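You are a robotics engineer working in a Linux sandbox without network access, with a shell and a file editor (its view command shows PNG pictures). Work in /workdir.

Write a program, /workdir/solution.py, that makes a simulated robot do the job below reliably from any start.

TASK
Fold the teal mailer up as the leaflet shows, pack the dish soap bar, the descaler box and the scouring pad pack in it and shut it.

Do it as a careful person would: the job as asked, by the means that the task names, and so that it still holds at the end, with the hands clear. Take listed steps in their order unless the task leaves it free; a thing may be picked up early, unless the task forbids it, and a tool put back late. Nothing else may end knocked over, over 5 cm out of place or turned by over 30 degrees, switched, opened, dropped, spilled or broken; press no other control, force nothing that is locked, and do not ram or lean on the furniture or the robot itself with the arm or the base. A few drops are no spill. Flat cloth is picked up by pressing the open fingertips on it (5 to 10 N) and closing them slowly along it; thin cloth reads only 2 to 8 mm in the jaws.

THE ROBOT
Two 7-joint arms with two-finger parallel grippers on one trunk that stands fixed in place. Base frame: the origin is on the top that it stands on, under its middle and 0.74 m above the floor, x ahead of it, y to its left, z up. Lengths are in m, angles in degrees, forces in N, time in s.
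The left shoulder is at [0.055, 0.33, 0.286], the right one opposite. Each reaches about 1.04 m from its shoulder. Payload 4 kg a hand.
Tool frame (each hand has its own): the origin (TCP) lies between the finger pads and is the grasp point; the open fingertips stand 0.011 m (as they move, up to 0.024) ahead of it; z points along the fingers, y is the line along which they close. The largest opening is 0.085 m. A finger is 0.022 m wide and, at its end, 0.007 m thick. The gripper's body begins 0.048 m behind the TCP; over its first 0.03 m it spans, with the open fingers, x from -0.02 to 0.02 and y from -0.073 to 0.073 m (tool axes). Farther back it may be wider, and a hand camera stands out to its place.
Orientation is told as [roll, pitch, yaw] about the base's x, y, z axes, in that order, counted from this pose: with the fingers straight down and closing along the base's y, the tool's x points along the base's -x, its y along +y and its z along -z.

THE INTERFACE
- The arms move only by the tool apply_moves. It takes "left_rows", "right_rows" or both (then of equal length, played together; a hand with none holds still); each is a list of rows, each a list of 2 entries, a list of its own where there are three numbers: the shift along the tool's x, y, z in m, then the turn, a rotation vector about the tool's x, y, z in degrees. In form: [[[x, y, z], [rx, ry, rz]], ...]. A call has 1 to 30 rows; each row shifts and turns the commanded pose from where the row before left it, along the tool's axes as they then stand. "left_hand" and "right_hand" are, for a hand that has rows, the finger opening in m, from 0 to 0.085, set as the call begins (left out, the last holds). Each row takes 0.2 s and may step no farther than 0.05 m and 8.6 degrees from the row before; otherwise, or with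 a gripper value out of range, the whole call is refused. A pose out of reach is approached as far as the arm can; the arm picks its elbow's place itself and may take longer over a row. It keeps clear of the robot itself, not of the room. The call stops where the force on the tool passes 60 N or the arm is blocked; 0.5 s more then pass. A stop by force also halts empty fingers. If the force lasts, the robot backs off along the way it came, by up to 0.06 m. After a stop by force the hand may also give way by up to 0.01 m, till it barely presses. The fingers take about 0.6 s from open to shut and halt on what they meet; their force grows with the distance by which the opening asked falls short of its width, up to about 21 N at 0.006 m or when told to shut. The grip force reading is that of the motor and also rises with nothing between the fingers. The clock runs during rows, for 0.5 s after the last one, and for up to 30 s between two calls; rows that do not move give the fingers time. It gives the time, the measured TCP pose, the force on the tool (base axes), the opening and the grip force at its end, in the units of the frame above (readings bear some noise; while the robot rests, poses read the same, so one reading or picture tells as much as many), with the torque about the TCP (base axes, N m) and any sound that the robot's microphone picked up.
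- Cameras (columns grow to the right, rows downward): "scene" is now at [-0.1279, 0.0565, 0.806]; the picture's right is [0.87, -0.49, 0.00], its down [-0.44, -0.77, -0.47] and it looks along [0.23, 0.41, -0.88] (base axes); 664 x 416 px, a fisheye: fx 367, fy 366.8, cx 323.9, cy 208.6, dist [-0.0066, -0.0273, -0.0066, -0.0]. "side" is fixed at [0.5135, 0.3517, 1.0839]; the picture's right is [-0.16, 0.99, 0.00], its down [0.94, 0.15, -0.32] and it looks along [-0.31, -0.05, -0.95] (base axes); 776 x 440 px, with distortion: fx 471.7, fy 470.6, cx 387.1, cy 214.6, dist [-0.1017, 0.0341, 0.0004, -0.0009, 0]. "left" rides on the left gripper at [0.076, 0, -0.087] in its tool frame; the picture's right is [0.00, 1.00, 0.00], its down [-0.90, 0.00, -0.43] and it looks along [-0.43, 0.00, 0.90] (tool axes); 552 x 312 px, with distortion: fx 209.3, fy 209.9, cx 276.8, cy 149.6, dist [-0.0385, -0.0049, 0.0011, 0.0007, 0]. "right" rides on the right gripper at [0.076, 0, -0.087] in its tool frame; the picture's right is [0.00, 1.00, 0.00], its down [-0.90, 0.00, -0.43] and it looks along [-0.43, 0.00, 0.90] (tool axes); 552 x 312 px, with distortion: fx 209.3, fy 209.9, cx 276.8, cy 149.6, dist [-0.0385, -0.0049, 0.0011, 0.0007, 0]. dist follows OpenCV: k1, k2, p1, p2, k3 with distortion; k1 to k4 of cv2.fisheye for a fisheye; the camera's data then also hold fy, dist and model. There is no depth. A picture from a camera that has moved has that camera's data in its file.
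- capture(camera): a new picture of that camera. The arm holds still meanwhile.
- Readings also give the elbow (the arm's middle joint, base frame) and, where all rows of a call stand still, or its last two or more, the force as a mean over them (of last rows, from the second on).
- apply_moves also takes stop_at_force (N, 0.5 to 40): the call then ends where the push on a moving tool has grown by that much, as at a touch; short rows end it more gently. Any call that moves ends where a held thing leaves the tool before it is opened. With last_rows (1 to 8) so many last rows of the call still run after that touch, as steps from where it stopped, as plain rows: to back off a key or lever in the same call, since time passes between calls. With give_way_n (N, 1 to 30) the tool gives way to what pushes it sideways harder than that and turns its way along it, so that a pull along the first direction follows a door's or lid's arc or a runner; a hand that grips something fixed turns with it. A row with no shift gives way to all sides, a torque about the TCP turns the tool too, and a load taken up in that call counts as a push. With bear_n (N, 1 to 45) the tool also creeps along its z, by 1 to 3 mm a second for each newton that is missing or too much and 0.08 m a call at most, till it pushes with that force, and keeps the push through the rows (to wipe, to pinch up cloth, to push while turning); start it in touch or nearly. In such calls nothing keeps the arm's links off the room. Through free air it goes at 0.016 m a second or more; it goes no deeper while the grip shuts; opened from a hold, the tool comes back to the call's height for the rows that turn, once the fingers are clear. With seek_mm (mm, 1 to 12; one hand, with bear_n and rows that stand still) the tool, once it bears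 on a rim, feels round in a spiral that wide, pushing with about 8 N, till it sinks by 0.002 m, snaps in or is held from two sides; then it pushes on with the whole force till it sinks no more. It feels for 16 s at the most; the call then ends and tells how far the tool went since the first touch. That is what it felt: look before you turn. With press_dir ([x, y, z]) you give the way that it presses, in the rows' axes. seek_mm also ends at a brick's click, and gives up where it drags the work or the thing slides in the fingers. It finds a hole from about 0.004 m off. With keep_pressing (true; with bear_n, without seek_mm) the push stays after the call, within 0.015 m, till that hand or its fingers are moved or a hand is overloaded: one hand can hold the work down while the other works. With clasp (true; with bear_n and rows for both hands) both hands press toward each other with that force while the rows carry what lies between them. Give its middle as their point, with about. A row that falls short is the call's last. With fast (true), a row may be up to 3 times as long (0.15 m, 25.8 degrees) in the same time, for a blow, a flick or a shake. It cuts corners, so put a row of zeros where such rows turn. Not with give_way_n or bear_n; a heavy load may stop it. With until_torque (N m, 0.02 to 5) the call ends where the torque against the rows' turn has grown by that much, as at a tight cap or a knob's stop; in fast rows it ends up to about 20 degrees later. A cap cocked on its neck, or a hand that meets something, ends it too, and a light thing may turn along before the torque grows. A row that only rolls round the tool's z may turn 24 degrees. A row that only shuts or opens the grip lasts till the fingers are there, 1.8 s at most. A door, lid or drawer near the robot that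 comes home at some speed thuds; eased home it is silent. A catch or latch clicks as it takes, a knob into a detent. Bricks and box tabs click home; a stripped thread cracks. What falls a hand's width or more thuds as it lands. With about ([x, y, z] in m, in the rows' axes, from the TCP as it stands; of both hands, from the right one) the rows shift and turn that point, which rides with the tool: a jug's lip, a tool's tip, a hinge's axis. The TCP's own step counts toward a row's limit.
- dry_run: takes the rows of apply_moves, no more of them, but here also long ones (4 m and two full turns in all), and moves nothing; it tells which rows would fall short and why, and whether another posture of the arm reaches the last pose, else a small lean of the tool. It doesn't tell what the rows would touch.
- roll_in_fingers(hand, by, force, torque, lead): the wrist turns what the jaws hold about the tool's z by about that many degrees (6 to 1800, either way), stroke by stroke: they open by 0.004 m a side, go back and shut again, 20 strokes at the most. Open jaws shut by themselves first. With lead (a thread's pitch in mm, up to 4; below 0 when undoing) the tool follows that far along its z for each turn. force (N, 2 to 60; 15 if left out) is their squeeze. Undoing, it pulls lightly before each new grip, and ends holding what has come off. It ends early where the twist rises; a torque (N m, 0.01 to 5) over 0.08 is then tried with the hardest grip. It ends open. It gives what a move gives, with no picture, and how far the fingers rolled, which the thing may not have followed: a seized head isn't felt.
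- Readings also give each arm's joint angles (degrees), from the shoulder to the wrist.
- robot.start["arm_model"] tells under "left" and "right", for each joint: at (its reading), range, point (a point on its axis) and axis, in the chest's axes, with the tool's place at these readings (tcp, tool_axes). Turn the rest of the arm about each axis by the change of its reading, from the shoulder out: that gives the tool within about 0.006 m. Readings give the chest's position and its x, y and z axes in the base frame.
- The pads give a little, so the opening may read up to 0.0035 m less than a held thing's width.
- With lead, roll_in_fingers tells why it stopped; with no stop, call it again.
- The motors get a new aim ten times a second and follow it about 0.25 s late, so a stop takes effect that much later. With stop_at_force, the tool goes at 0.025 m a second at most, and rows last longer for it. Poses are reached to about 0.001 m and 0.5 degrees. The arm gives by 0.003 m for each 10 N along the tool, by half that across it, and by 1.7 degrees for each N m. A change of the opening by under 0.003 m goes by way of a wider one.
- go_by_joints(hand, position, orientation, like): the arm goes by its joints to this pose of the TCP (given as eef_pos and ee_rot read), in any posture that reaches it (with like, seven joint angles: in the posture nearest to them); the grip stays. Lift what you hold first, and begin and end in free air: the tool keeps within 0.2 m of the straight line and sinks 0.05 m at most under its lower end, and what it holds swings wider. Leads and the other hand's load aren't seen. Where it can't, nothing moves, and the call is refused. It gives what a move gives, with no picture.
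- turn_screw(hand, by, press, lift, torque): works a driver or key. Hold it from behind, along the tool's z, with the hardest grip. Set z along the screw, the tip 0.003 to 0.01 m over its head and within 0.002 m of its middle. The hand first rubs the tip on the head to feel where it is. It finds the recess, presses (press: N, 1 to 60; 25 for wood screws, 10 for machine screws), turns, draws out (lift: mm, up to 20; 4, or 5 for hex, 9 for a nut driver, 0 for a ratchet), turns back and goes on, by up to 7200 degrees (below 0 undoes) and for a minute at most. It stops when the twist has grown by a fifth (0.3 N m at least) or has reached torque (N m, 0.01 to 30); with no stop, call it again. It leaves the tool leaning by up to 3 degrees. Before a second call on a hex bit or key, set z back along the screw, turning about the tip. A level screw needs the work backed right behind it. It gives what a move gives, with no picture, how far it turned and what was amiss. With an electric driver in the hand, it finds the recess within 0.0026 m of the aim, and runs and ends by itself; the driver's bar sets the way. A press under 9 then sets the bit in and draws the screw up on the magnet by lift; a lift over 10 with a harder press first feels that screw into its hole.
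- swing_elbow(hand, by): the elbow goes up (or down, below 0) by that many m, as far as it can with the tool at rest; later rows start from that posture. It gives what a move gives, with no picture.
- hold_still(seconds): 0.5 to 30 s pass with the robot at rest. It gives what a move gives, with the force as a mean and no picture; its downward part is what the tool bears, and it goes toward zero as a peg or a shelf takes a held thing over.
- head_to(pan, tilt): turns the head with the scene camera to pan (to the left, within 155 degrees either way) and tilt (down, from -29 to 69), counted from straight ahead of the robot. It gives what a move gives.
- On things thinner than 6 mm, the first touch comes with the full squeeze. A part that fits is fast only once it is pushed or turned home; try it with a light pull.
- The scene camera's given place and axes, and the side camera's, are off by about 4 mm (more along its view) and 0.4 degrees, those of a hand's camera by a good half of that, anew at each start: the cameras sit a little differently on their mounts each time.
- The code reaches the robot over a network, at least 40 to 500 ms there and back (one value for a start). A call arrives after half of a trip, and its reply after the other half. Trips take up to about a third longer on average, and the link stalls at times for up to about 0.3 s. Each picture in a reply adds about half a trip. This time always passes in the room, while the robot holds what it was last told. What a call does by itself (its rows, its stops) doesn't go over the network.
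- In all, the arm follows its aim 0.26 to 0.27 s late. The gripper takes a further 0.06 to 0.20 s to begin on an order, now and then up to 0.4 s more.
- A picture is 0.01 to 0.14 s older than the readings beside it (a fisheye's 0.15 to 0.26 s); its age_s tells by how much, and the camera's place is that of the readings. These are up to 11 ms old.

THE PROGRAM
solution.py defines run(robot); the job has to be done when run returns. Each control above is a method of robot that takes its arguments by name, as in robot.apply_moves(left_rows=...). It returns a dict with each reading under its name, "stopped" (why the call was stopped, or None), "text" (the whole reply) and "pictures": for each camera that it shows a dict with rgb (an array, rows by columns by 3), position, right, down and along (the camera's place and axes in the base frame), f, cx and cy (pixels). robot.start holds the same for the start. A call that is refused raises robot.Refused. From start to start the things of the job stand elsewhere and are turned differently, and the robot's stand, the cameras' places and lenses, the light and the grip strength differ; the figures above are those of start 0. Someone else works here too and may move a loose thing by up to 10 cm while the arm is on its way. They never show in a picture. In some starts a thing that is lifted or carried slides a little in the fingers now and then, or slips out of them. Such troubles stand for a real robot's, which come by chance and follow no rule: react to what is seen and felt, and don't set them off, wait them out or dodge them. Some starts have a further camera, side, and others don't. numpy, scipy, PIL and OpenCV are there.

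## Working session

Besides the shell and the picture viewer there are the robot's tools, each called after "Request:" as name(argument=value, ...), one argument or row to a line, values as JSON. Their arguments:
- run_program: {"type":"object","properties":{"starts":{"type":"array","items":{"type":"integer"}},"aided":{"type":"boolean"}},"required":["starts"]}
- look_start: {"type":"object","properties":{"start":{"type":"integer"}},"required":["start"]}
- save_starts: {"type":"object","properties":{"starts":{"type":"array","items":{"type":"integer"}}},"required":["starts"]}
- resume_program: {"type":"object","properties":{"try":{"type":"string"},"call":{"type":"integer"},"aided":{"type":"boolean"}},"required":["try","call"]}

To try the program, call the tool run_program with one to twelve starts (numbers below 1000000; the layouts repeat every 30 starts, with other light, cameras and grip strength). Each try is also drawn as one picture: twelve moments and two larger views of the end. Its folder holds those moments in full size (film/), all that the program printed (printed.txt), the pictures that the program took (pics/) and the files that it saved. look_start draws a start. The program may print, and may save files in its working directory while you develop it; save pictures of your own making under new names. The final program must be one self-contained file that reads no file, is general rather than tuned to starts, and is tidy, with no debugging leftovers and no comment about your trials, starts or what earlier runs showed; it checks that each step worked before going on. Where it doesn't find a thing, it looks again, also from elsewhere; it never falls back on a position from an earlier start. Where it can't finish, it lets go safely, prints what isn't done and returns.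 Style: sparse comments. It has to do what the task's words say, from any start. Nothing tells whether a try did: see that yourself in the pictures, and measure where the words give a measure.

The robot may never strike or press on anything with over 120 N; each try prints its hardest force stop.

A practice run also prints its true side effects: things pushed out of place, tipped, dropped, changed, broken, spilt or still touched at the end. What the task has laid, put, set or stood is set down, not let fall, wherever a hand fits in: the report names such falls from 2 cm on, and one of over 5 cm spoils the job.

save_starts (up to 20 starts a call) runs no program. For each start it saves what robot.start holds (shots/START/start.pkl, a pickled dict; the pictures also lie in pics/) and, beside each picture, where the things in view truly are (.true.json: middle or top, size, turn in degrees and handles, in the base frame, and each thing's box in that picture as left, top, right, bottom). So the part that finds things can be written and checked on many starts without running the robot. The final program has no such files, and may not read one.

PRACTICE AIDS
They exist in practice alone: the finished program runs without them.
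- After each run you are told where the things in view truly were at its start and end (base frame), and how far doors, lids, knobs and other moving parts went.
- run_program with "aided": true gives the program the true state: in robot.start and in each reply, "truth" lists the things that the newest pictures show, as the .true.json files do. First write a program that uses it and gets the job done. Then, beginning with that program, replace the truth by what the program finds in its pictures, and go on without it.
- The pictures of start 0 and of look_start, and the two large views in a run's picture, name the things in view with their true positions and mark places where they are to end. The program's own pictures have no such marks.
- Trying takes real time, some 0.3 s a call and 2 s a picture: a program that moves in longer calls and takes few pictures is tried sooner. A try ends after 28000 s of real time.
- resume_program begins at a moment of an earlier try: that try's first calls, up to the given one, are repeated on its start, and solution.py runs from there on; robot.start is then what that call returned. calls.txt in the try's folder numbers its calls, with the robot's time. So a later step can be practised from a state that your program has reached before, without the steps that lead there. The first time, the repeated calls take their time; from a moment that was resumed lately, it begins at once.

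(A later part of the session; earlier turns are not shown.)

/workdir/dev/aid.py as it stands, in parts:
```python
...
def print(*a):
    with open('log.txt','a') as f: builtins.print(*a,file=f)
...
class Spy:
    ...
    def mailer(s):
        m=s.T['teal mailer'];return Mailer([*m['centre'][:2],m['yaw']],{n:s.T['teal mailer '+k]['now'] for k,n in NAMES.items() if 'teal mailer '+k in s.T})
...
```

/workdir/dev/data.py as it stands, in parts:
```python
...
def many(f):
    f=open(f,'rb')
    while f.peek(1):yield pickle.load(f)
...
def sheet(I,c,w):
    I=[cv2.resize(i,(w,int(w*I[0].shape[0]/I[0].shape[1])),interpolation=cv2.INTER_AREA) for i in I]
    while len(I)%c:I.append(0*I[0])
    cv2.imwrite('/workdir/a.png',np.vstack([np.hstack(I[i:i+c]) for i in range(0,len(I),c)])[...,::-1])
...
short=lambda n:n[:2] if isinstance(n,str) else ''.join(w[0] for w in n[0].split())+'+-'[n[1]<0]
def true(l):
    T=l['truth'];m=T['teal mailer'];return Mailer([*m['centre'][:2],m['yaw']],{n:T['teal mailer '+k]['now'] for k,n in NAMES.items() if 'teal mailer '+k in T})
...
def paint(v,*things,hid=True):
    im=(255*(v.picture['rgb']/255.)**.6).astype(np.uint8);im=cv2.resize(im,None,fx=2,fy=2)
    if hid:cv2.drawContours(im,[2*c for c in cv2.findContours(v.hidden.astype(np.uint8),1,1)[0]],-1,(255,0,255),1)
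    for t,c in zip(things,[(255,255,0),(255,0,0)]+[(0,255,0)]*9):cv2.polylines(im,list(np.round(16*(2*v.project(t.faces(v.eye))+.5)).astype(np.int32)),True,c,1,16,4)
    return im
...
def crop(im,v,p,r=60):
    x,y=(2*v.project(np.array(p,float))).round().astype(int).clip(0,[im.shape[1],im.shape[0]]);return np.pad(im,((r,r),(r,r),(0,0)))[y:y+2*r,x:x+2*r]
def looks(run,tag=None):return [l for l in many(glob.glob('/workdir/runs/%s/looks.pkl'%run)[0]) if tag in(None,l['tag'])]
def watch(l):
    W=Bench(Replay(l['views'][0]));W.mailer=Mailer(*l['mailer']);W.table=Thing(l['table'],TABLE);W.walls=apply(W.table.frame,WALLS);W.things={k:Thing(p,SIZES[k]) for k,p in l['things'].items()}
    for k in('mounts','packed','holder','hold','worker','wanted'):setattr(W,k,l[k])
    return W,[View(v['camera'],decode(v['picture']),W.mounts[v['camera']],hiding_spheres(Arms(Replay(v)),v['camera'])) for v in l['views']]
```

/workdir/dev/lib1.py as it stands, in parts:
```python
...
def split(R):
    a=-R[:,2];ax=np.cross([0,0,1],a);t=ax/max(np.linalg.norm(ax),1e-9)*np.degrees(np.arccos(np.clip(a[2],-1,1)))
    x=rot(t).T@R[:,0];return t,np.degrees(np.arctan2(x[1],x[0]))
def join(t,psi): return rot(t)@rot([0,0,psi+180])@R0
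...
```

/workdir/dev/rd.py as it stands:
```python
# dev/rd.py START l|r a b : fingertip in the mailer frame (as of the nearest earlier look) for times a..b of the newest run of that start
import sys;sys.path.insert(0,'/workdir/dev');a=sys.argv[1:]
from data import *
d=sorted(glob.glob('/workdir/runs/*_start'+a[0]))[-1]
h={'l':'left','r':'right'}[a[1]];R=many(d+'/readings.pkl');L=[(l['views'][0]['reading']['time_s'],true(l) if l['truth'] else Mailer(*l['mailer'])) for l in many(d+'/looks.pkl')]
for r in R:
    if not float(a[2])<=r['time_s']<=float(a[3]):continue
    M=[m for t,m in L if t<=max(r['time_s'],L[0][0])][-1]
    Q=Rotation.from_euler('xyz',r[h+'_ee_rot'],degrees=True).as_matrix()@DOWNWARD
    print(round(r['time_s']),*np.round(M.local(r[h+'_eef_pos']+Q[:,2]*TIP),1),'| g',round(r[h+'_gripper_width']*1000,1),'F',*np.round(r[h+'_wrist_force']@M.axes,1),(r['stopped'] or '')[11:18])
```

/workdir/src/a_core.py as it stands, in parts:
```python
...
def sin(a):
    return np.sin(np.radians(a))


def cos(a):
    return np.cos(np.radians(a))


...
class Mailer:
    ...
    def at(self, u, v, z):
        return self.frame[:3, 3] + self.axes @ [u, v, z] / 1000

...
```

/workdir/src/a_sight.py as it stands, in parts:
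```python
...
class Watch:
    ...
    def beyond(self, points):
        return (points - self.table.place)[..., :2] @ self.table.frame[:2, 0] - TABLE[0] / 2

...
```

View /workdir/a.png

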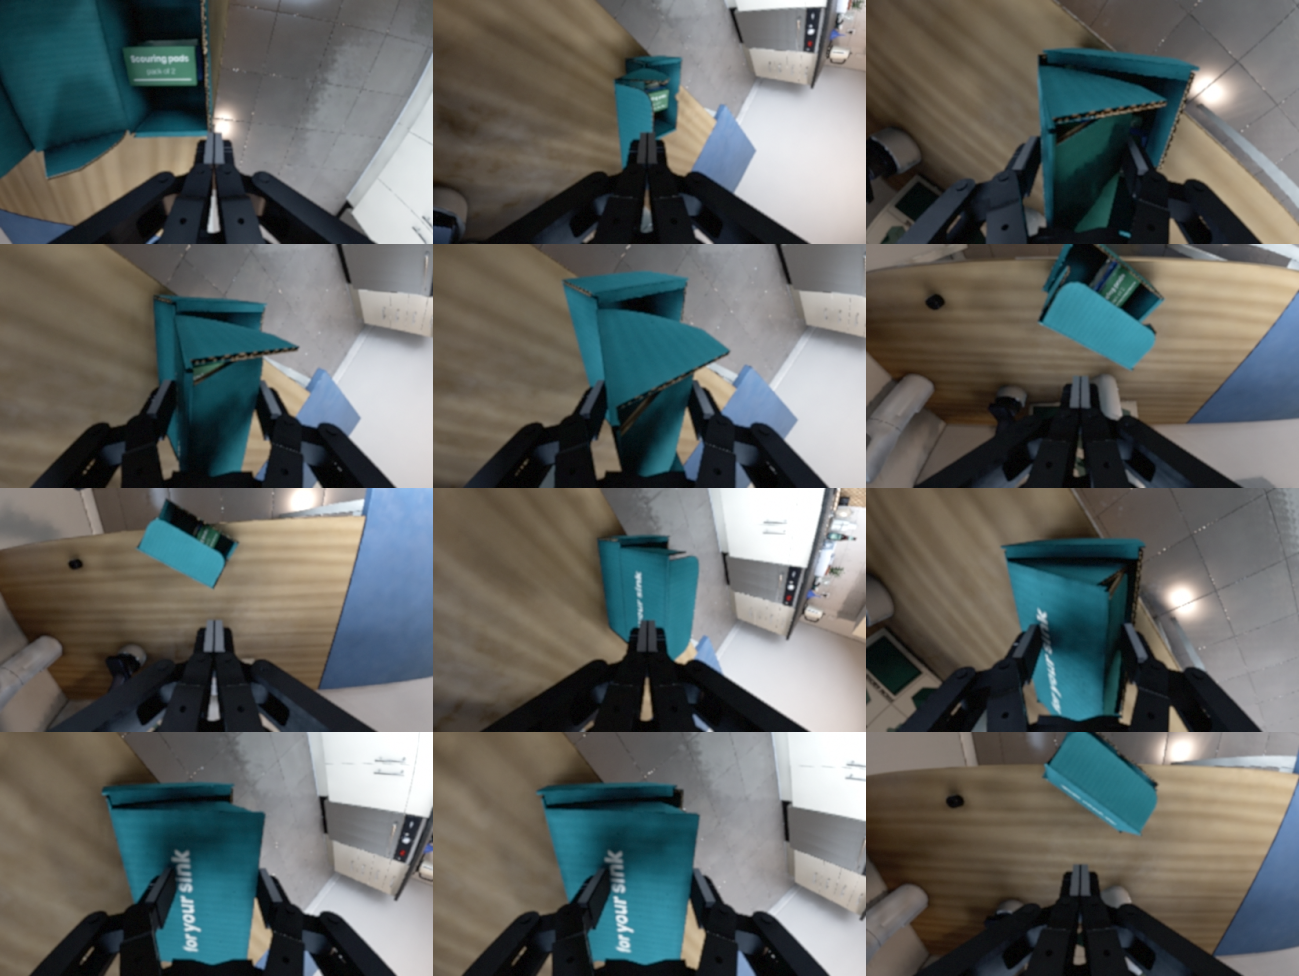

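```bash
cd /workdir; cat > dev/sh.py <<'E'
import sys,re,glob,numpy as np
for d in sorted(sum([glob.glob('/workdir/runs/%s_start*'%r) for r in sys.argv[1:]],[])):
    t=open(d+'/log.txt').read()
    if '== shutting' not in t:continue
    w={k:(re.findall(re.escape(k)+r'=(-?\d+)',re.sub(r'\{.*?\}','',t.split('== shutting')[0])) or ['?'])[-1] for k in(' w+',' w-',' li',' tu',' ba',' fr')}
    L=t.split('== shutting')[1].split('\n');o=[];prev=None
    for l in L:
        m=re.search(r' M(-?\d+),(-?\d+),(-?\d+)(.*)',l)
        if not m:continue
        p=np.array([float(x) for x in m.groups()[:3]])
        if l.startswith('  see'):prev=p;e=re.search(r' e(\S+)',l).group(1)
        elif l.startswith(('led','turned','pressed')):
            a=np.radians(prev[2]);dd=p-prev;F=[np.array(eval(x)) for x in re.search(r' L(\S+) R(\S+)',l).groups()];F=max(F,key=np.linalg.norm)
            o.append('%s%s %d,%d,%d F%.0f%s'%(l[0],' e'+e if l[0]=='l' else '',dd[0]*np.cos(a)+dd[1]*np.sin(a),-dd[0]*np.sin(a)+dd[1]*np.cos(a),dd[2],F[2],m.group(4)))
    print(d.split('start')[1],','.join(w.values()),' | '.join(o[:3]),'(+%d)'%(len(o)//3-1))
E
python3 dev/sh.py 071 073 074
```

```text
100 94,96,-57,67,86,90 l e0,2,1 0,-1,0 F2 li=60 tu=113 | t 0,-5,-1 F7 ba=89 li=57 tu=107 | p 0,-10,-1 F11 ba=91 li=92 tu=88 (+0)
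104 95,95,-56,69,85,90 l e2,1,1 0,0,1 F2 ba=88 li=61 tu=112 | t 0,-5,0 F4 tu=108 | p 0,-14,-3 F10 ba=91 li=92 tu=88 (+0)
96 95,95,-57,69,85,90 l e-0,-1,-0 0,0,0 F2 ba=87 li=64 tu=107 | t 0,-4,-1 F3 li=66 tu=104 | p 1,-9,-3 F9 ba=91 li=92 tu=88 (+0)
102 93,94,-54,70,83,90 l e2,4,0 0,-1,0 F2 li=63 tu=112 | t 1,-5,-1 F4 ba=87 li=59 tu=106 | p 1,-11,-3 F9 ba=91 li=92 tu=88 (+0)
105 95,96,-57,68,85,90 l e-0,1,-1 1,-1,-1 F2 li=63 tu=110 | t 0,-6,-3 F3 tu=104 | p 1,-10,-4 F9 ba=90 li=92 tu=87 (+0)
106 93,94,-53,72,82,90 l e1,2,0 0,-1,0 F2 li=66 tu=107 | t 1,-6,-1 F3 ba=85 tu=103 | p 1,-12,-3 F10 ba=90 li=92 tu=87 (+0)
107 95,94,-58,68,85,90 l e-1,2,-0 0,0,0 F3 li=62 tu=110 | t 0,-6,-1 F4 li=64 tu=104 | p 1,-10,-3 F10 ba=91 li=92 tu=88 (+0)
108 94,95,-56,68,84,90 l e-0,1,1 0,0,0 F3 li=65 tu=106 | t 0,-5,-1 F2 li=68 tu=102 | p 2,-9,-2 F10 ba=90 li=92 tu=87 (+0)
113 93,95,-56,67,85,90 l e0,5,-0 0,0,0 F4 li=59 tu=114 | t 0,-3,-1 F4 ba=89 tu=107 | p 2,-9,-2 F10 ba=91 li=92 tu=88 (+0)
117 95,95,-58,71,86,90 l e-0,-1,1 0,0,0 F2 li=62 tu=108 | t 0,-4,-1 F3 ba=89 tu=106 | p 2,-12,-3 F10 ba=91 li=92 tu=88 (+0)
118 94,93,-56,72,84,90 l e-2,-3,-0 0,0,0 F2 ba=86 li=66 tu=103 | t 0,-6,-2 F3 li=68 | p 0,-13,-3 F9 ba=90 li=92 tu=87 (+0)
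92 94,95,-56,70,85,90 l e0,1,-0 0,0,0 F1 li=63 tu=109 | t 1,-4,-2 F2 ba=88 tu=105 | p 2,-9,-3 F9 ba=91 li=92 tu=88 (+0)
97 94,95,-57,71,84,90 l e-1,-4,1 1,-1,-1 F2 li=65 tu=104 | t 1,-7,-2 F2 ba=86 li=68 t+=86 | p 2,-13,-4 F9 ba=91 li=92 tu=88 (+0)
98 93,92,-54,72,82,90 l e-0,4,1 0,-2,1 F3 li=65 tu=110 | t 0,-6,0 F3 ba=86 tu=103 | p 0,-10,-1 F10 ba=91 li=92 tu=88 (+0)
120 95,89,-56,75,84,90 l e2,1,1 1,0,1 F3 ba=86 li=63 tu=110 | t 1,-5,0 F2 ba=88 tu=106 | p 1,-11,-2 F10 ba=91 li=92 tu=88 (+0)
121 95,92,-56,75,85,90 l e1,1,0 1,-1,0 F2 ba=87 li=61 tu=111 | t 1,-9,0 F20 ba=91 li=44 tu=107 | p 2,-8,0 F14 fr=85 li=52 (+1)
123 94,92,-56,74,84,90 l e3,3,0 0,0,0 F3 li=63 tu=109 | t 0,-5,-2 F1 ba=86 li=66 tu=103 | p 1,-12,-3 F10 ba=91 li=92 tu=88 (+0)
124 94,90,-56,74,84,90 l e2,-1,1 1,0,1 F2 ba=87 li=63 tu=106 | t 0,-5,0 F2  | p 1,-10,-1 F9 ba=91 li=92 tu=88 (+0)
125 95,93,-57,75,88,90 l e0,-2,-0 0,0,0 F3 ba=90 li=60 tu=110 w+=93 | t 0,-5,-1 F3 tu=108 | p 1,-14,-4 F10 li=92 tu=88 (+0)
131 95,91,-58,72,86,90 l e0,1,-1 0,-27,-5 F12 tilt4 li=36 tu=129 | t -2,-40,-6 F24 ba=91 li=-17 | p -2,-40,-5 F13 li=-13 (+5)
133 94,89,-57,74,86,90 l e0,-4,1 0,-2,1 F2 li=63 tu=106 | t 0,-8,-1 F2 ba=88 li=66 | p 1,-14,-3 F9 ba=91 li=92 tu=88 (+0)
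139 93,89,-58,72,86,90 l e-0,-7,1 1,-2,0 F16 ba=89 li=53 tu=107 | l e-0,-5,-0 0,0,0 F2 li=57 tu=108 | t 0,-5,-2 F3 li=60 tu=102 (+0)
140 94,92,-56,72,84,90 l e-1,0,-0 0,-1,0 F2 ba=87 li=62 tu=110 | t 2,-7,-2 F3 tu=105 | p 2,-12,-3 F10 ba=91 li=92 tu=88 (+0)
141 94,89,-57,75,84,90 l e-1,2,1 0,0,1 F2 ba=86 li=62 tu=111 t+=78 | t 0,-5,-1 F3 ba=88 tu=105 | p 0,-12,-3 F9 ba=90 li=92 tu=87 (+0)
```

```bash
cd /workdir; cat dev/data.py | head -30; cat > /tmp/t.py <<'E'
import sys;sys.path.insert(0,'/workdir/dev')
from data import *
for d in sorted(glob.glob('/workdir/runs/07[34]_start*')):
    L=[l for l in many(d+'/looks.pkl') if l['doing'].startswith('shut')]
    if not L:continue
    for l in L[:1+(d[-3:]=='131')*3]:
        f=true(l).folds
        print(d[-3:],' '.join('%s %.1f/%.1f'%(k,f[k,1],f[k,-1]) for k in('wing','side','top','inner')),'back %.1f lid %.1f tuck %.1f'%(f['back'],f['lid'],f['tuck']),'| est %.1f %.1f %.1f'%tuple(l['mailer'][1][k] for k in('back','lid','tuck')))
E
OMP_NUM_THREADS=1 python3 /tmp/t.py
```

```text
import sys,glob,pickle,cv2,numpy as np
def many(f):
    f=open(f,'rb')
    while f.peek(1):yield pickle.load(f)
def decode(p):
    p=dict(p);p['rgb']=cv2.imdecode(p['rgb'],1) if p['rgb'].ndim<3 else p['rgb'];return p
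RUNS=sorted(glob.glob('/workdir/runs/06[126]_*/looks.pkl'))
def sheet(I,c,w):
    I=[cv2.resize(i,(w,int(w*I[0].shape[0]/I[0].shape[1])),interpolation=cv2.INTER_AREA) for i in I]
    while len(I)%c:I.append(0*I[0])
    cv2.imwrite('/workdir/a.png',np.vstack([np.hstack(I[i:i+c]) for i in range(0,len(I),c)])[...,::-1])
import types
G={};exec(compile(''.join(open(f).read() for f in sorted(glob.glob('/workdir/src/*.py'))),'src','exec'),G);globals().update({k:v for k,v in G.items() if k[:2]!='__'})
np.set_printoptions(suppress=True,legacy='1.25',linewidth=170)
NAMES={'front wall':'front','back wall':'back','lid':'lid','tuck flap':'tuck'}
for s_,w_ in((1,'right'),(-1,'left')):
    for a_,b_ in(('front ear',)*2,('back ear',)*2,('lid wing','wing'),('outer wall','side'),('wall top','top'),('inner wall','inner')): NAMES[w_+' '+a_]=(b_,s_)
short=lambda n:n[:2] if isinstance(n,str) else ''.join(w[0] for w in n[0].split())+'+-'[n[1]<0]
def true(l):
    T=l['truth'];m=T['teal mailer'];return Mailer([*m['centre'][:2],m['yaw']],{n:T['teal mailer '+k]['now'] for k,n in NAMES.items() if 'teal mailer '+k in T})
def things(l):return {k.replace('union ',''):Thing([*t['centre'][:2],t.get('yaw',0)],t['size']) for k,t in l['truth'].items() if (k in GOODS or k=='union nut') and k not in l['packed']}
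class Replay:
    class Refused(Exception):pass
    def __init__(s,l):s.l=l;s.start=l['reading']
    def capture(s,camera):return dict(s.start,pictures={camera:decode(s.l['pics'][camera])})
def views(l,M={}):
    A=Arms(Replay(l));return {c:View(c,decode(p),M.get(c,np.eye(4)),hiding_spheres(A,c)) for c,p in l['pics'].items()}
def paint(v,*things,hid=True):
    im=(255*(v.picture['rgb']/255.)**.6).astype(np.uint8);im=cv2.resize(im,None,fx=2,fy=2)
    if hid:cv2.drawContours(im,[2*c for c in cv2.findContours(v.hidden.astype(np.uint8),1,1)[0]],-1,(255,0,255),1)
102 wing 93.1/93.7 side 89.6/89.6 top 85.4/83.7 inner 94.0/95.7 back 82.7 lid -54.7 tuck 70.8 | est 84.8 -56.1 71.3
105 wing 94.3/96.1 side 89.7/89.6 top 80.1/92.6 inner 99.3/86.8 back 84.7 lid -57.1 tuck 68.4 | est 86.6 -58.8 68.8
106 wing 92.9/93.5 side 89.7/89.7 top 79.8/78.4 inner 99.5/101.0 back 82.0 lid -53.1 tuck 71.2 | est 87.6 -59.7 69.2
107 wing 94.5/94.3 side 89.7/89.7 top 80.6/79.7 inner 98.7/99.6 back 85.0 lid -57.3 tuck 68.4 | est 88.2 -60.2 68.0
108 wing 94.0/94.7 side 89.7/89.6 top 79.8/84.0 inner 99.5/95.4 back 84.1 lid -55.5 tuck 67.8 | est 86.0 -57.9 68.0
113 wing 92.3/95.2 side 89.7/89.7 top 80.3/80.3 inner 99.0/99.1 back 84.9 lid -56.5 tuck 67.0 | est 89.1 -60.2 66.8
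117 wing 94.7/94.6 side 89.7/89.6 top 80.1/90.6 inner 99.3/88.8 back 85.5 lid -57.9 tuck 72.1 | est 87.6 -59.0 70.2
118 wing 94.0/92.9 side 89.6/89.6 top 83.8/83.8 inner 95.6/95.6 back 83.6 lid -55.3 tuck 71.1 | est 85.7 -57.8 70.6
t92 wing 94.1/94.5 side 89.7/89.6 top 80.2/90.8 inner 99.2/88.7 back 84.8 lid -56.7 tuck 69.8 | est 88.6 -61.7 69.9
t97 wing 93.5/94.5 side 89.6/89.6 top 86.6/83.5 inner 92.8/95.9 back 84.2 lid -56.3 tuck 70.4 | est 86.0 -57.8 70.3
t98 wing 92.8/91.5 side 89.7/89.7 top 80.3/79.4 inner 99.1/99.9 back 82.0 lid -53.3 tuck 72.5 | est 86.6 -58.4 70.5
120 wing 95.1/89.1 side 89.6/89.6 top 86.5/92.6 inner 92.9/86.8 back 84.2 lid -56.2 tuck 74.5 | est 83.5 -53.1 72.7
121 wing 94.9/92.3 side 89.7/89.7 top 79.7/80.7 inner 99.7/98.7 back 84.5 lid -55.5 tuck 74.6 | est 83.5 -50.4 73.3
123 wing 94.2/91.7 side 89.7/89.7 top 80.0/80.5 inner 99.3/98.9 back 83.7 lid -55.3 tuck 73.8 | est 83.5 -51.9 72.8
124 wing 93.6/90.2 side 89.6/89.7 top 85.4/80.8 inner 94.0/98.6 back 84.1 lid -55.2 tuck 73.1 | est 83.5 -50.8 70.4
125 wing 95.0/93.0 side 89.7/89.7 top 78.7/80.8 inner 100.6/98.6 back 87.6 lid -57.2 tuck 74.2 | est 83.5 -48.4 74.8
131 wing 94.4/90.9 side 89.6/89.6 top 86.3/86.7 inner 93.1/92.7 back 85.8 lid -57.3 tuck 73.4 | est 83.5 -51.3 75.5
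131 wing 94.2/90.7 side 89.6/89.6 top 86.3/86.7 inner 93.1/92.7 back 85.7 lid -57.2 tuck 73.4 | est 83.5 -51.8 75.9
131 wing 93.8/90.3 side 89.6/89.6 top 86.0/86.7 inner 93.4/92.7 back 91.0 lid 1.6 tuck 96.9 | est 90.6 92.0 87.0
131 wing 93.8/90.3 side 89.6/89.6 top 86.0/86.7 inner 93.4/92.7 back 91.0 lid 1.6 tuck 96.9 | est 96.6 -8.0 100.3
133 wing 93.6/89.0 side 89.7/89.7 top 79.5/80.9 inner 99.9/98.4 back 85.5 lid -56.4 tuck 74.0 | est 83.5 -50.4 73.7
139 wing 93.2/88.9 side 89.6/89.7 top 84.4/81.0 inner 95.1/98.3 back 86.0 lid -57.7 tuck 73.3 | est 83.5 -50.9 73.9
140 wing 93.4/92.1 side 89.7/89.7 top 80.4/78.7 inner 98.9/100.6 back 84.3 lid -56.3 tuck 72.5 | est 83.5 -52.1 68.8
141 wing 94.2/88.7 side 89.7/89.7 top 78.6/81.6 inner 100.8/97.8 back 84.1 lid -56.0 tuck 74.6 | est 83.5 -52.3 74.3
```

```bash
cd /workdir; grep -n '' runs/074_start129/log.txt | grep -v 'REFUSED' | tail -n 70 | cut -c1-200 | head -52
```

```text
33: see sr 0.06 {ba=82 be+=-2 be-=-2 li=2 tu=-6} e0,2,1 #209 t372 L0.7,-0.8,30.3 R0.1,-0.0,-0.1 M226,-151,-101 ba=83 be+=-6 be-=-6
34:116
35:126
36:== folding the ears in
37:carry left 4 [  0.228  -0.152 -64.49 ]
38:  see slr 0.02 e1,2,-0 #221 t400 L-0.2,-0.1,0.1 R0.1,0.2,-0.1 M226,-148,-100 t-=0
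39:set_up r 228 -152 -64 [0, 0] 0.024 (array([-45., -52.,  62.]), array([-0., -0.]), 0) 48.9 s
40:  see sr 0.07 e1,-0,0 #236 t429 L0.1,0.1,-0.1 R-0.3,-0.4,0.1 M227,-149,-65 fr=90 ba=76
41:  see sr 0.05 e1,3,1 #246 t448 L0.8,0.7,3.0 R0.1,-0.2,-0.1 M228,-150,-65 tilt1 ba=82 be+=6
42: see sr 0.04 {be+=88 fe+=88} e-2,0,0 #257 t467 L-0.5,0.1,2.9 R0.0,-0.0,0.1 M227,-149,-65 tilt1 tu=-11 fe+=83
43:== rolling a side
44:carry left 8 [  0.301  -0.097 -40.998]
45:carry left 2 [  0.326  -0.097 -40.998]
46:  see sr 0.04 e1,4,0 #277 t506 L0.1,-0.0,0.1 R-0.1,-0.4,-0.0 M299,-95,-41 fr=84 ba=76
47:set_up r 326 -97 -41 [0] 0.026 (array([-56., -52.,  59.]), array([-0.47, -0.  ]), 180) 61.8 s
48:  see slr 0.03 e-0,1,-0 #289 t527 L-0.2,0.0,0.1 R0.0,0.1,-0.1 M325,-96,-41 fr=90 ba=73 li=-1
49:tilted #293 t534 L0.8,-0.1,1.5 R-0.4,0.3,0.1 M325,-96,-41 tilt7 s-=7
50:lifted #297 t541 L0.4,0.3,2.3 R0.2,-1.0,-0.5 M326,-98,-41 ba=71 t+=26 s-=1
51:stood #300 t546 L0.3,0.4,1.5 R0.2,-0.1,0.2 M326,-98,-41 
52:rolled #303 t554 L4.1,-1.6,-0.2 R-5.5,3.6,15.4 M326,-100,-41 
53: see slr 0.02 {s+=9 t+=3 i+=7} e1,1,-0 #311 t562 L0.2,0.1,0.8 R0.3,-0.1,0.0 M325,-98,-41 ba=73
54:set_up r 326 -97 -41 [0] 0.026 (array([-56., -52.,  59.]), array([-0.47, -0.  ]), 180) 1.2 s
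55:  see slr 0.02 e0,1,-0 #318 t572 L-0.0,-0.0,0.3 R0.0,0.4,0.1 M326,-98,-41 
56:tilted #322 t578 L0.0,-0.6,2.0 R1.0,-0.6,-0.1 M325,-97,-41 tilt7 s-=7
57:lifted #326 t584 L0.6,0.9,1.7 R-0.5,-0.5,0.1 M326,-97,-41 s-=0
58:stood #329 t589 L-0.2,-0.0,1.0 R0.2,-0.0,0.1 M326,-97,-41 
59:rolled #332 t597 L3.7,-1.5,-0.4 R-5.7,3.3,17.1 M327,-98,-41 
60: see slr 0.02 {s+=11 t+=1 i+=9} e-0,1,-0 #340 t606 L0.1,0.1,0.5 R-0.0,0.1,0.1 M326,-97,-41 
61:carry left 4 [  0.349  -0.073 -30.154]
62:set_up r 349 -73 -30 [0] 0.04 (array([-56., -52.,  59.]), array([-0.47, -0.  ]), 180) 13.7 s
63:  see slr 0.02 e1,2,-0 #350 t623 L0.2,-0.2,0.5 R-0.2,-0.2,0.1 M348,-72,-30 
64:tilted #354 t630 L0.4,-0.0,1.3 R-0.1,0.3,0.2 M347,-73,-30 tilt7 s-=7
65:lifted #358 t636 L1.1,1.1,4.9 R-0.1,0.3,-0.4 M348,-73,-30 s-=0
66:stood #361 t641 L0.7,0.1,2.6 R-0.2,0.1,0.0 M348,-73,-30 
67:rolled #364 t649 L3.0,-1.8,1.8 R-4.1,3.5,11.7 M348,-74,-31 
68: see slr 0.02 {s+=17 t+=2 i+=-6} e-0,1,-0 #372 t658 L0.3,-0.1,1.0 R0.0,0.1,0.0 M348,-73,-30 
69:carry left 4 [  0.349  -0.006 -30.428]
70:set_up r 349 -6 -30 [0] 0.041 (array([-56., -52.,  59.]), array([-0.47, -0.  ]), 180) 13.6 s
71:  see slr 0.02 e2,3,-0 #382 t674 L0.1,0.0,0.1 R-0.3,-0.1,-0.2 M347,-5,-30 
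72:tilted #386 t680 L-1.7,0.6,1.8 R-0.3,-0.1,-0.6 M346,-4,-30 tilt7 s-=7
73:lifted #390 t687 L0.8,0.9,0.7 R0.3,0.3,-0.3 M347,-4,-30 s-=1
74:stood #393 t692 L0.2,-0.1,0.6 R-0.0,0.1,-0.1 M347,-4,-30 
75:rolled #396 t700 L3.4,-1.9,-0.3 R-5.1,3.2,12.3 M348,-6,-30 
76: see slr 0.02 {s+=21 t+=-0 i+=-10} e1,2,-0 #404 t708 L-0.0,0.2,0.1 R0.1,-0.4,-0.1 M347,-4,-30 
77:carry left 4 [  0.285  -0.003 -30.382]
78:set_up r 285 -3 -30 [0] 0.033 (array([-56., -52.,  59.]), array([-0.47, -0.  ]), 180) 13.1 s
79:  see slr 0.05 e-0,3,-1 #414 t724 L0.2,-0.2,0.5 R-0.1,0.1,-0.1 M282,-3,-30 
80:tilted #418 t730 L0.3,-0.4,0.0 R-0.4,0.1,-0.3 M281,-2,-30 tilt7 s-=6
81:lifted #422 t737 L0.6,-0.5,4.6 R0.3,-1.2,-0.1 M282,-2,-30 s-=0
82:stood #425 t742 L0.5,0.2,4.7 R-0.2,0.0,0.0 M282,-2,-30 
83:rolled #428 t750 L2.2,-1.7,1.5 R-5.3,3.9,13.8 M283,-3,-30 
84: see slr 0.04 {s+=19 t+=-5 i+=-4} e-0,2,-1 #436 t758 L0.1,-0.2,0.4 R-0.2,-0.0,0.1 M282,-2,-30 
```

View /workdir/runs/074_start129/film.png

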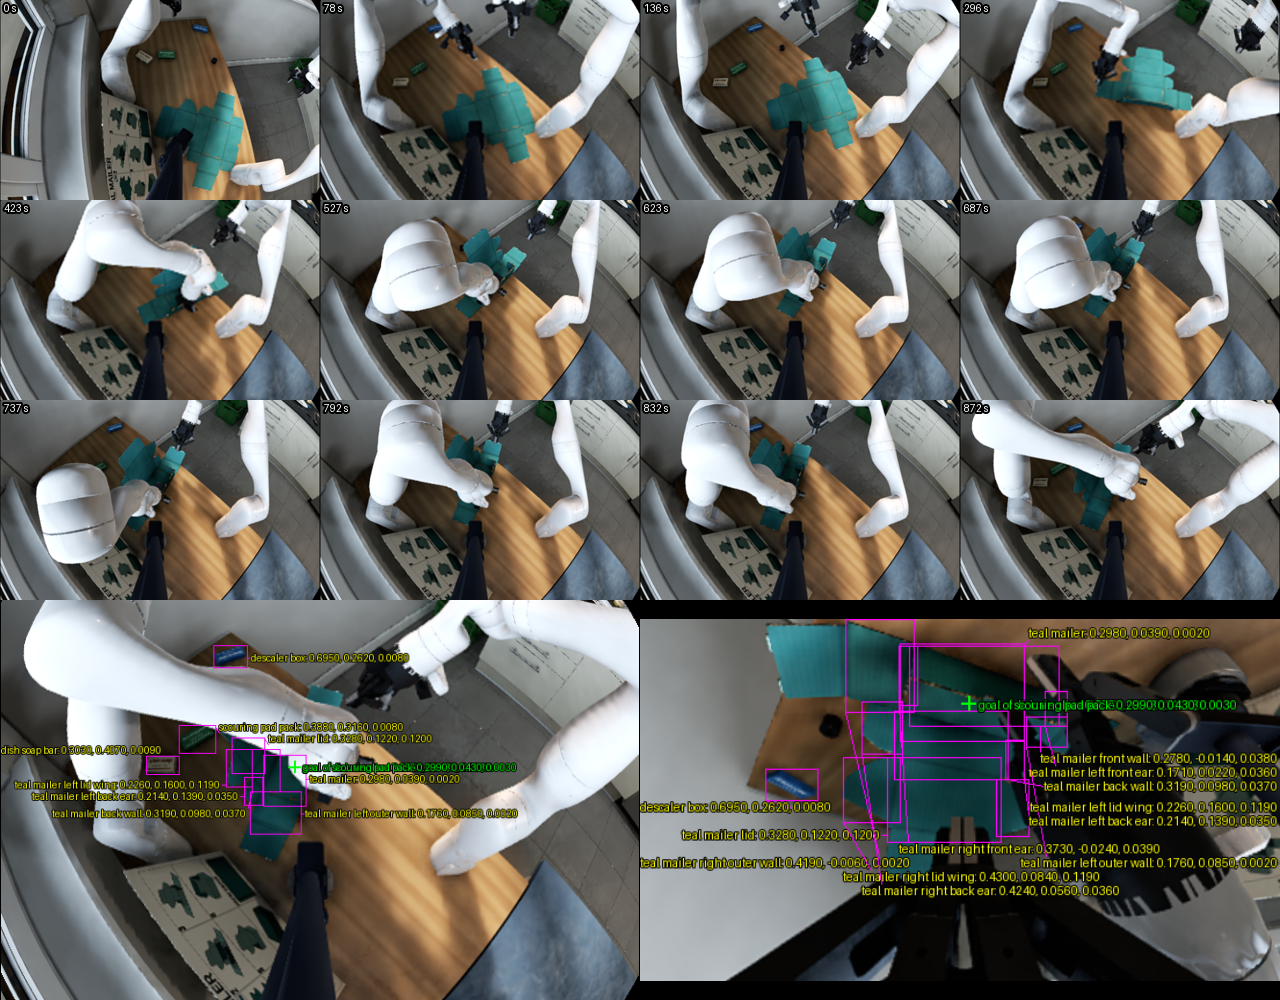

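```bash
cd /workdir; python3 dev/rd.py 129 r 428 468; cat src/a_sight.py | sed -n '/^def fit(/,/^class Watch/p' | head -5; grep -n '^def \|^class \|    def ' src/a_sight.py; sed -n '/^class Watch/,$p' src/a_sight.py; sed -n 30,48p dev/data.py
```

```text
428 70.8 244.9 102.0 | g 0.2 F 0.0 -0.1 0.1 
429 197.1 159.2 102.0 | g 0.2 F 0.5 -0.4 -0.3 
432 163.6 91.9 30.1 | g 0.2 F 1.1 0.3 0.5 
436 78.1 40.4 27.3 | g 0.2 F 27.0 14.1 4.9 
439 76.7 40.7 27.0 | g 0.2 F 24.1 15.3 3.7 
441 177.2 20.0 26.8 | g 0.2 F -0.7 0.2 -0.1 
442 154.4 2.6 99.2 | g 0.2 F -0.2 1.0 -1.0 
444 150.5 -6.3 181.4 | g 0.2 F 0.5 -0.5 -0.3 
447 167.0 -114.3 97.5 | g 0.2 F 0.4 0.2 -0.1 
448 165.6 -114.6 97.7 | g 0.2 F 0.4 -0.4 -0.1 
451 167.2 -80.0 28.4 | g 0.2 F 0.5 -0.1 0.7 
455 61.4 -24.1 27.7 | g 0.2 F 0.5 0.8 -0.2 
458 61.5 -24.1 27.6 | g 0.2 F 1.9 0.3 -0.1 
460 176.3 -13.6 27.3 | g 0.2 F -0.3 0.5 0.6 
462 174.3 -13.8 103.3 | g 0.2 F -0.2 -0.1 0.6 
464 277.2 -42.6 197.6 | g 0.2 F -0.6 0.6 -0.4 
466 143.7 85.2 257.3 | g 0.2 F 0.4 -0.4 0.0 
467 145.1 85.7 256.4 | g 0.2 F 0.5 -0.8 0.8 
19:def morph(image, operation, size):
23:def hiding_spheres(arms, camera, hands=HANDS):
36:class View:
39:    def __init__(self, camera, picture, mount, spheres):
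47:    def eye(self):
50:    def discs(self, spheres):
57:    def project(self, points):
69:    def draw(self, faces):
72:    def likeness(self, name, table, scale):
94:def filled(polygons, shape):
101:class Mask:
104:    def __init__(self, view, name, near, table, covers=()):
113:    def without(self, pixels):
118:    def cells(self, image, size):
123:    def surplus(self, model, size):
131:    def from_above(self, height):
136:def settle(surplus, x, slack, sizes):
147:def fit_mailer(mailer, masks):
151:    def varied(x):
154:    def surplus(x, size):
162:def fit_thing(thing, masks, sizes=(12, 8, 8, 5, 5, 4, 4), lever=1):
163:    def varied(x):
169:def fit_mounts(mailer, masks):
171:    def mounts(x):
174:    def surplus(x, size):
183:def locate(model, masks, height, turns, allowed=True):
200:def mismatch(model, masks):
207:def evidence(thing, masks):
213:class Watch:
216:    def __init__(self, robot):
221:    def view(self, camera):
225:    def views_of(self, points):
227:        def faces_them(hand):
233:    def beyond(self, points):
236:    def on_table(self, points):
240:    def find_table(self):
241:        def masks():
253:    def stack(self, *more):
257:    def mailer_masks(self, views, carried=()):
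261:    def see(self, outcomes=(), views=None, carried=()):
267:        def best(mailers):
278:    def thing_masks(self, name, near, views):
282:    def find(self, name, views):
297:    def see_held(self, hand, name, hold):
299:        def good(hold):
class Watch:
    """Keeps track of what lies where."""

    def __init__(self, robot):
        self.robot, self.arms, self.mounts = robot, Arms(robot), dict.fromkeys(CAMERAS, np.eye(4))
        self.table, self.walls = Thing((-0.2, 0, 0), TABLE), np.zeros((0, 3))
        self.mailer, self.things, self.packed = Mailer(ORIGIN), {}, []

    def view(self, camera):
        picture = self.robot.capture(camera=camera)["pictures"][camera]
        return View(camera, picture, self.mounts[camera], hiding_spheres(self.arms, camera))

    def views_of(self, points):
        """Pictures from the head, and from each hand that faces these points."""
        def faces_them(hand):
            x, y, z = (apply(np.linalg.inv(self.arms.pose(hand)), points) - LENS).T
            return np.mean((np.abs(y) < 1.2 * z) & (-z < x) & (x < 0.18 * z)) > 0.3

        return [self.view(camera) for camera in ("scene", *filter(faces_them, HANDS))]

    def beyond(self, points):
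        return (points - self.table.place)[..., :2] @ self.table.frame[:2, 0] - TABLE[0] / 2

    def on_table(self, points):
        aside = np.abs((points - self.table.place)[..., :2] @ self.table.frame[:2, 1])
        return np.min([-self.beyond(points), self.beyond(points) + FREE_DEPTH, TABLE[1] / 2 - 0.005 - aside], 0)

    def find_table(self):
        def masks():
            teal, wood = (Mask(view, name, ORIGIN, self.table) for name in ("mailer", "table"))
            return [wood.without(teal.seen)]

        view = self.view("scene")
        share, table = locate(self.table, masks(), 0, range(-75, 76, 5))
        if share < 0.15:
            raise Trouble("the table is not in sight")
        self.table = table
        self.table = fit_thing(table, masks(), (40, 40, 20, 20, 10, 10), 8)
        self.walls = apply(self.table.frame, WALLS)

    def stack(self, *more):
        """The packed goods as one block."""
        return Thing(self.mailer.place, (0.048, 0.095, 0.003 + sum(GOODS[name][2] for name in (*self.packed, *more))))

    def mailer_masks(self, views, carried=()):
        covers = [thing.faces(None) for thing in (*self.things.values(), *carried, *[self.stack()][:len(self.packed)])]
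        return [Mask(view, "mailer", self.mailer.at(0, 40, 30), self.table, covers) for view in views]

    def see(self, outcomes=(), views=None, carried=()):
        """Finds the mailer, in its expected shape unless one of these outcomes fits clearly better."""
        masks = self.mailer_masks(views or self.views_of(self.mailer.cloud(above=-1)), carried)
        expected = {name: self.mailer.folds[name] for folds in outcomes for name in folds}
        guesses = [self.mailer.bent(folds, 12) for folds in [expected] + [folds for folds in outcomes if folds != expected]]

        def best(mailers):
            fits = [fit_mailer(mailer, masks) for mailer in mailers]
            return min([(0.92 * fits[0][0] - 30, fits[0][1])] + fits[1:], key=lambda fit: fit[0])[1]

        mailer = best(guesses)
        if mismatch(mailer, masks) > 0.12:
            mailer = best([mailer, best([locate(guess, masks[:1], 0.003, range(0, 360, 10))[1] for guess in guesses])])
        if mismatch(mailer, masks) > 0.3:
            raise Trouble("the mailer is not in sight")
        self.mailer = mailer.bent({name: mailer.folds[name] for name in expected}, 5)

    def thing_masks(self, name, near, views):
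        raised = [[face for face in self.mailer.faces(view.eye) if face[:, 2].max() > 0.015] for view in views]
        return [Mask(view, name, near, self.table, covers) for view, covers in zip(views, raised)]

    def find(self, name, views):
        """Looks for a thing where it was, and if it has gone, all over the table. Tells whether its place is known."""
        last = self.things.pop(name, None)
        masks = self.thing_masks(name, (last or self.mailer).frame[:3, 3], views)
        found = last and fit_thing(last, masks)
        if last and evidence(found, masks) < 0.3 and evidence(last, masks) > -0.4:
            self.things[name] = last
            return True
        if not last or evidence(found, masks) < 0.3 or norm((found.frame - last.frame)[:3, 3]) > 0.015:
            free = (self.on_table(GROUND) > 0.01) & (norm(GROUND[..., None, :] - POSTS).min(-1) > 0.06)
            found = fit_thing(locate(Thing(self.table.place, SIZES[name]), masks, 0.012, range(0, 180, 15), free)[1], masks)
        if evidence(found, masks) >= 0.3:
            self.things[name] = found
        return name in self.things

    def see_held(self, hand, name, hold):
        """How a good sits in the fingers, as the hand's pose in its frame."""
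        def good(hold):
            thing = Thing(ORIGIN, GOODS[name])
            thing.frame = self.arms.pose(hand) @ np.linalg.inv(hold)
            return thing

        mask = Mask(self.view(hand), name, self.arms.pose(hand)[:3, 3], self.table)
        hold = min(frame(vec(np.arange(-0.02, 0.02, 0.0005), 0, 0)) @ hold, key=lambda slid: norm(mask.surplus(good(slid), 1)))
        return hold, good(hold)
    if hid:cv2.drawContours(im,[2*c for c in cv2.findContours(v.hidden.astype(np.uint8),1,1)[0]],-1,(255,0,255),1)
    for t,c in zip(things,[(255,255,0),(255,0,0)]+[(0,255,0)]*9):cv2.polylines(im,list(np.round(16*(2*v.project(t.faces(v.eye))+.5)).astype(np.int32)),True,c,1,16,4)
    return im
def table_of(l):
    n=things(l)['nut'].place[:2];d=unit([1,-1 if min(abs(n[0]-x) for x in(.31,.36,.41))>.002 else 0]);t=np.array([-d[1],d[0]])
    return Thing([*(n-d*.275-t*.235),heading(d)],TABLE)
def err(m,t):return np.r_[(m.place-t.place)[:2]@t.frame[:2,:2]*1e3,wrap(m.place[2]-t.place[2])]
def tint(m,*models):
    im=paint(m.view,*models,hid=False);up=lambda x:cv2.resize(x,None,fx=2,fy=2,interpolation=0)>0
    a=cv2.resize(m.seen,None,fx=2,fy=2)[...,None]/510;im=np.uint8(im*(1-a)+a*[0,220,0]);u=up(255-m.known);im[u]=im[u]//2+np.uint8([50,0,50]);return im
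def cov(l):return np.vstack([t.faces(0) for t in things(l).values()])
def show_mount(M):return [np.r_[m[:3,3]*1e3,10*turn_between(np.eye(4),m)].round().astype(int) for m in M.values()]
def crop(im,v,p,r=60):
    x,y=(2*v.project(np.array(p,float))).round().astype(int).clip(0,[im.shape[1],im.shape[0]]);return np.pad(im,((r,r),(r,r),(0,0)))[y:y+2*r,x:x+2*r]
def looks(run,tag=None):return [l for l in many(glob.glob('/workdir/runs/%s/looks.pkl'%run)[0]) if tag in(None,l['tag'])]
def watch(l):
    W=Bench(Replay(l['views'][0]));W.mailer=Mailer(*l['mailer']);W.table=Thing(l['table'],TABLE);W.walls=apply(W.table.frame,WALLS);W.things={k:Thing(p,SIZES[k]) for k,p in l['things'].items()}
    for k in('mounts','packed','holder','hold','worker','wanted'):setattr(W,k,l[k])
    return W,[View(v['camera'],decode(v['picture']),W.mounts[v['camera']],hiding_spheres(Arms(Replay(v)),v['camera'])) for v in l['views']]
```

```bash
cd /workdir; cat dev/rs.py; cat dev/e30.py; cat > /tmp/t.py <<'E'
import sys;sys.path.insert(0,'/workdir/dev')
from data import *
I=[]
for l in looks('074_start129','see'):
    if l['n'] in(236,246,257,256,235,245) or 230<l['n']<260:
        W,V=watch(l);print(l['n'],l['mailer'][1]['back'],l['mailer'][1]['back ear',1],{short(k):round(v) for k,v in true(l).folds.items()},W.beyond(W.mailer.at(93,52,0)))
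        I+=[crop(paint(v,true(l)),v,W.mailer.at(70,30,30),200) for v in V]
sheet(I,3,420)
E
OMP_NUM_THREADS=1 python3 /tmp/t.py
```

```text
# dev/rs.py RUN N 'code' : builds solution.py that restores the state of the look at call N and runs code
import sys,os;sys.path.insert(0,'/workdir/dev')
from data import *
import base64
l=[l for l in many(glob.glob('/workdir/runs/%s/looks.pkl'%sys.argv[1])[0]) if l['n']==int(sys.argv[2])][-1]
d={k:v for k,v in l.items() if k!='views'}
open('/workdir/dev/e99.py','w').write('@guard\ndef run(J):\n    import base64;d=pickle.loads(base64.b64decode(%r));J.restore(d);J.robot.n=d["n"];J.robot.T=d["truth"]|J.robot.T;A=J.arms\n'%base64.b64encode(pickle.dumps(d))+''.join('    '+x+'\n' for x in sys.argv[3].split('\n'))+'    print("END")\n')
os.system('/workdir/dev/mk e99')
@guard
def run(J):
    if J.manages(J.work):print('DONE',J.arms.reading['time_s'])
    else:J.free_hands();print('NOT DONE')
236 81.20881121253163 -3.5556473583283434 {'ba': 76, 'fr': 90, 'li': 1, 'tu': -7, 'fe+': -11, 'be+': -6, 'w+': 0, 's+': 0, 't+': 1, 'i+': 1, 'fe-': -11, 'be-': -6, 'w-': 0, 's-': 0, 't-': 0, 'i-': 0} -0.01951057653171373
246 74.32241362825883 90 {'ba': 82, 'fr': 90, 'li': 0, 'tu': -7, 'fe+': -11, 'be+': 6, 'w+': 0, 's+': -1, 't+': 0, 'i+': 0, 'fe-': -11, 'be-': -6, 'w-': 0, 's-': 1, 't-': 0, 'i-': 0} -0.02148579439742626
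257 79.36512215252729 88 {'ba': 81, 'fr': 90, 'li': 0, 'tu': -11, 'fe+': 83, 'be+': 6, 'w+': 0, 's+': -1, 't+': 0, 'i+': 0, 'fe-': -11, 'be-': -6, 'w-': 0, 's-': 1, 't-': 0, 'i-': 0} -0.018794407684412706
```

View /workdir/a.png

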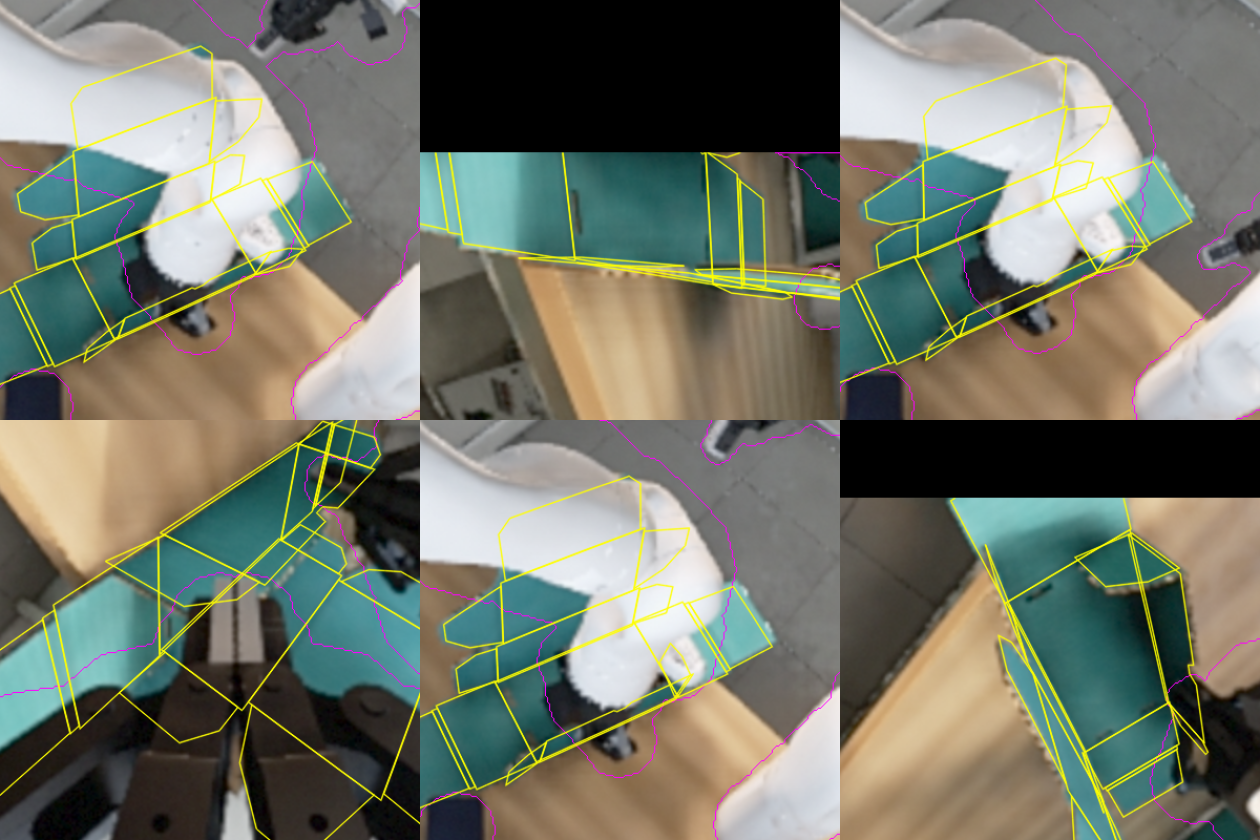

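```bash
cd /workdir; export OMP_NUM_THREADS=1; python3 dev/rs.py 074_start129 236 'J.see()
push,wd=ear_path(1,1,-10,80,82,270)
A.approach("right",J.mailer.frame@push[0],0)
for i in range(1,len(push),2):
    J.trace("right",push[i:i+2],0.015,8);J.note("p%d"%i,"right");J.robot.capture(camera="scene");J.robot.capture(camera="left")'
```

```text
(no output)
```

Request:
resume_program(
  try="074_start129",
  call=236,
  aided=true,
)

```text
start 129: the program ran to its end; ended at 450 s after 35 calls; force stops 0; side effects: sink parcel front is still touched; sink parcel right back ear is still touched; sink parcel right dust is still touched; picture: runs/075_start129/film.png
truly, at the start (base frame, m): teal mailer middle [0.146, -0.139, 0.002], turned 16.0 degrees; dish soap bar middle [0.303, 0.407, 0.009], turned -90.0 degrees; teal mailer inside top [0.145, -0.135, 0.003], turned 16.0 degrees; descaler box middle [0.695, 0.262, 0.008], turned 111.0 degrees; scouring pad pack middle [0.388, 0.316, 0.008], turned -56.0 degrees; teal mailer right front ear middle [0.279, -0.193, 0.002], turned to -0.0 degrees (shut 90.0, open 0.0); teal mailer right inner wall middle [0.348, -0.082, 0.002], turned to 0.0 degrees (shut 90.0, open 0.0); union nut middle [0.516, 0.078, 0.013], turned 47.0 degrees; teal mailer right wall top middle [0.31, -0.093, 0.002], turned to 0.0 degrees (shut 90.0, open 0.0); teal mailer right outer wall middle [0.271, -0.104, 0.002], turned to -0.0 degrees (shut 90.0, open 0.0); teal mailer front wall middle [0.171, -0.225, 0.002], turned to -0.0 degrees (shut 90.0, open 0.0)
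truly, at the end (base frame, m): teal mailer middle [0.202, -0.131, 0.003], turned -63.0 degrees; dish soap bar middle [0.303, 0.407, 0.009], turned -90.0 degrees; teal mailer inside top [0.206, -0.129, 0.004], turned -63.0 degrees; descaler box middle [0.695, 0.262, 0.008], turned 111.0 degrees; scouring pad pack middle [0.388, 0.316, 0.008], turned -56.0 degrees; teal mailer right back ear middle [0.283, -0.213, 0.037], turned to 30.5 degrees (shut 90.0, open 0.0); teal mailer front wall middle [0.157, -0.153, 0.039], turned to 93.2 degrees (shut 90.0, open 0.0); teal mailer right outer wall middle [0.26, -0.247, 0.003], turned to -2.8 degrees (shut 90.0, open 0.0); teal mailer right wall top middle [0.278, -0.283, 0.002], turned to 2.0 degrees (shut 90.0, open 0.0); teal mailer left front ear middle [0.103, -0.054, 0.036], turned to -10.9 degrees (shut 90.0, open 0.0); teal mailer right lid wing middle [0.277, -0.213, 0.125], turned to 7.5 degrees (shut 90.0, open 0.0); teal mailer right inner wall middle [0.296, -0.318, 0.002], turned to 0.7 degrees (shut 90.0, open 0.0); teal mailer right front ear middle [0.203, -0.256, 0.04], turned to -10.9 degrees (shut 90.0, open 0.0); teal mailer back wall middle [0.244, -0.11, 0.039], turned to 99.0 degrees (shut 90.0, open 0.0); teal mailer lid middle [0.232, -0.114, 0.125], turned to -0.5 degrees (shut 90.0, open 0.0); teal mailer left outer wall middle [0.144, -0.015, 0.002], turned to 1.1 degrees (shut 90.0, open 0.0)
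truly, parts that move: teal mailer right front ear turns from 90 (shut) to 0 (open) degrees: -0 at the start, -28.5 to -0 on the way, -10.9 at the end; teal mailer right inner wall turns from 90 (shut) to 0 (open) degrees: 0 at the start, 0 to 0.8 on the way, 0.7 at the end; teal mailer right wall top turns from 90 (shut) to 0 (open) degrees: 0 at the start, 0 to 2 on the way, 2 at the end; teal mailer right outer wall turns from 90 (shut) to 0 (open) degrees: -0 at the start, -5.7 to 1.6 on the way, -2.8 at the end; teal mailer front wall turns from 90 (shut) to 0 (open) degrees: -0 at the start, -0 to 147.6 on the way, 93.2 at the end; teal mailer right back ear turns from 90 (shut) to 0 (open) degrees: 0 at the start, -20.6 to 30.5 on the way, 30.5 at the end; teal mailer right lid wing turns from 90 (shut) to 0 (open) degrees: 0 at the start, 0 to 7.5 on the way, 7.5 at the end; teal mailer back wall turns from 90 (shut) to 0 (open) degrees: -0 at the start, -0 to 145.8 on the way, 99 at the end
```

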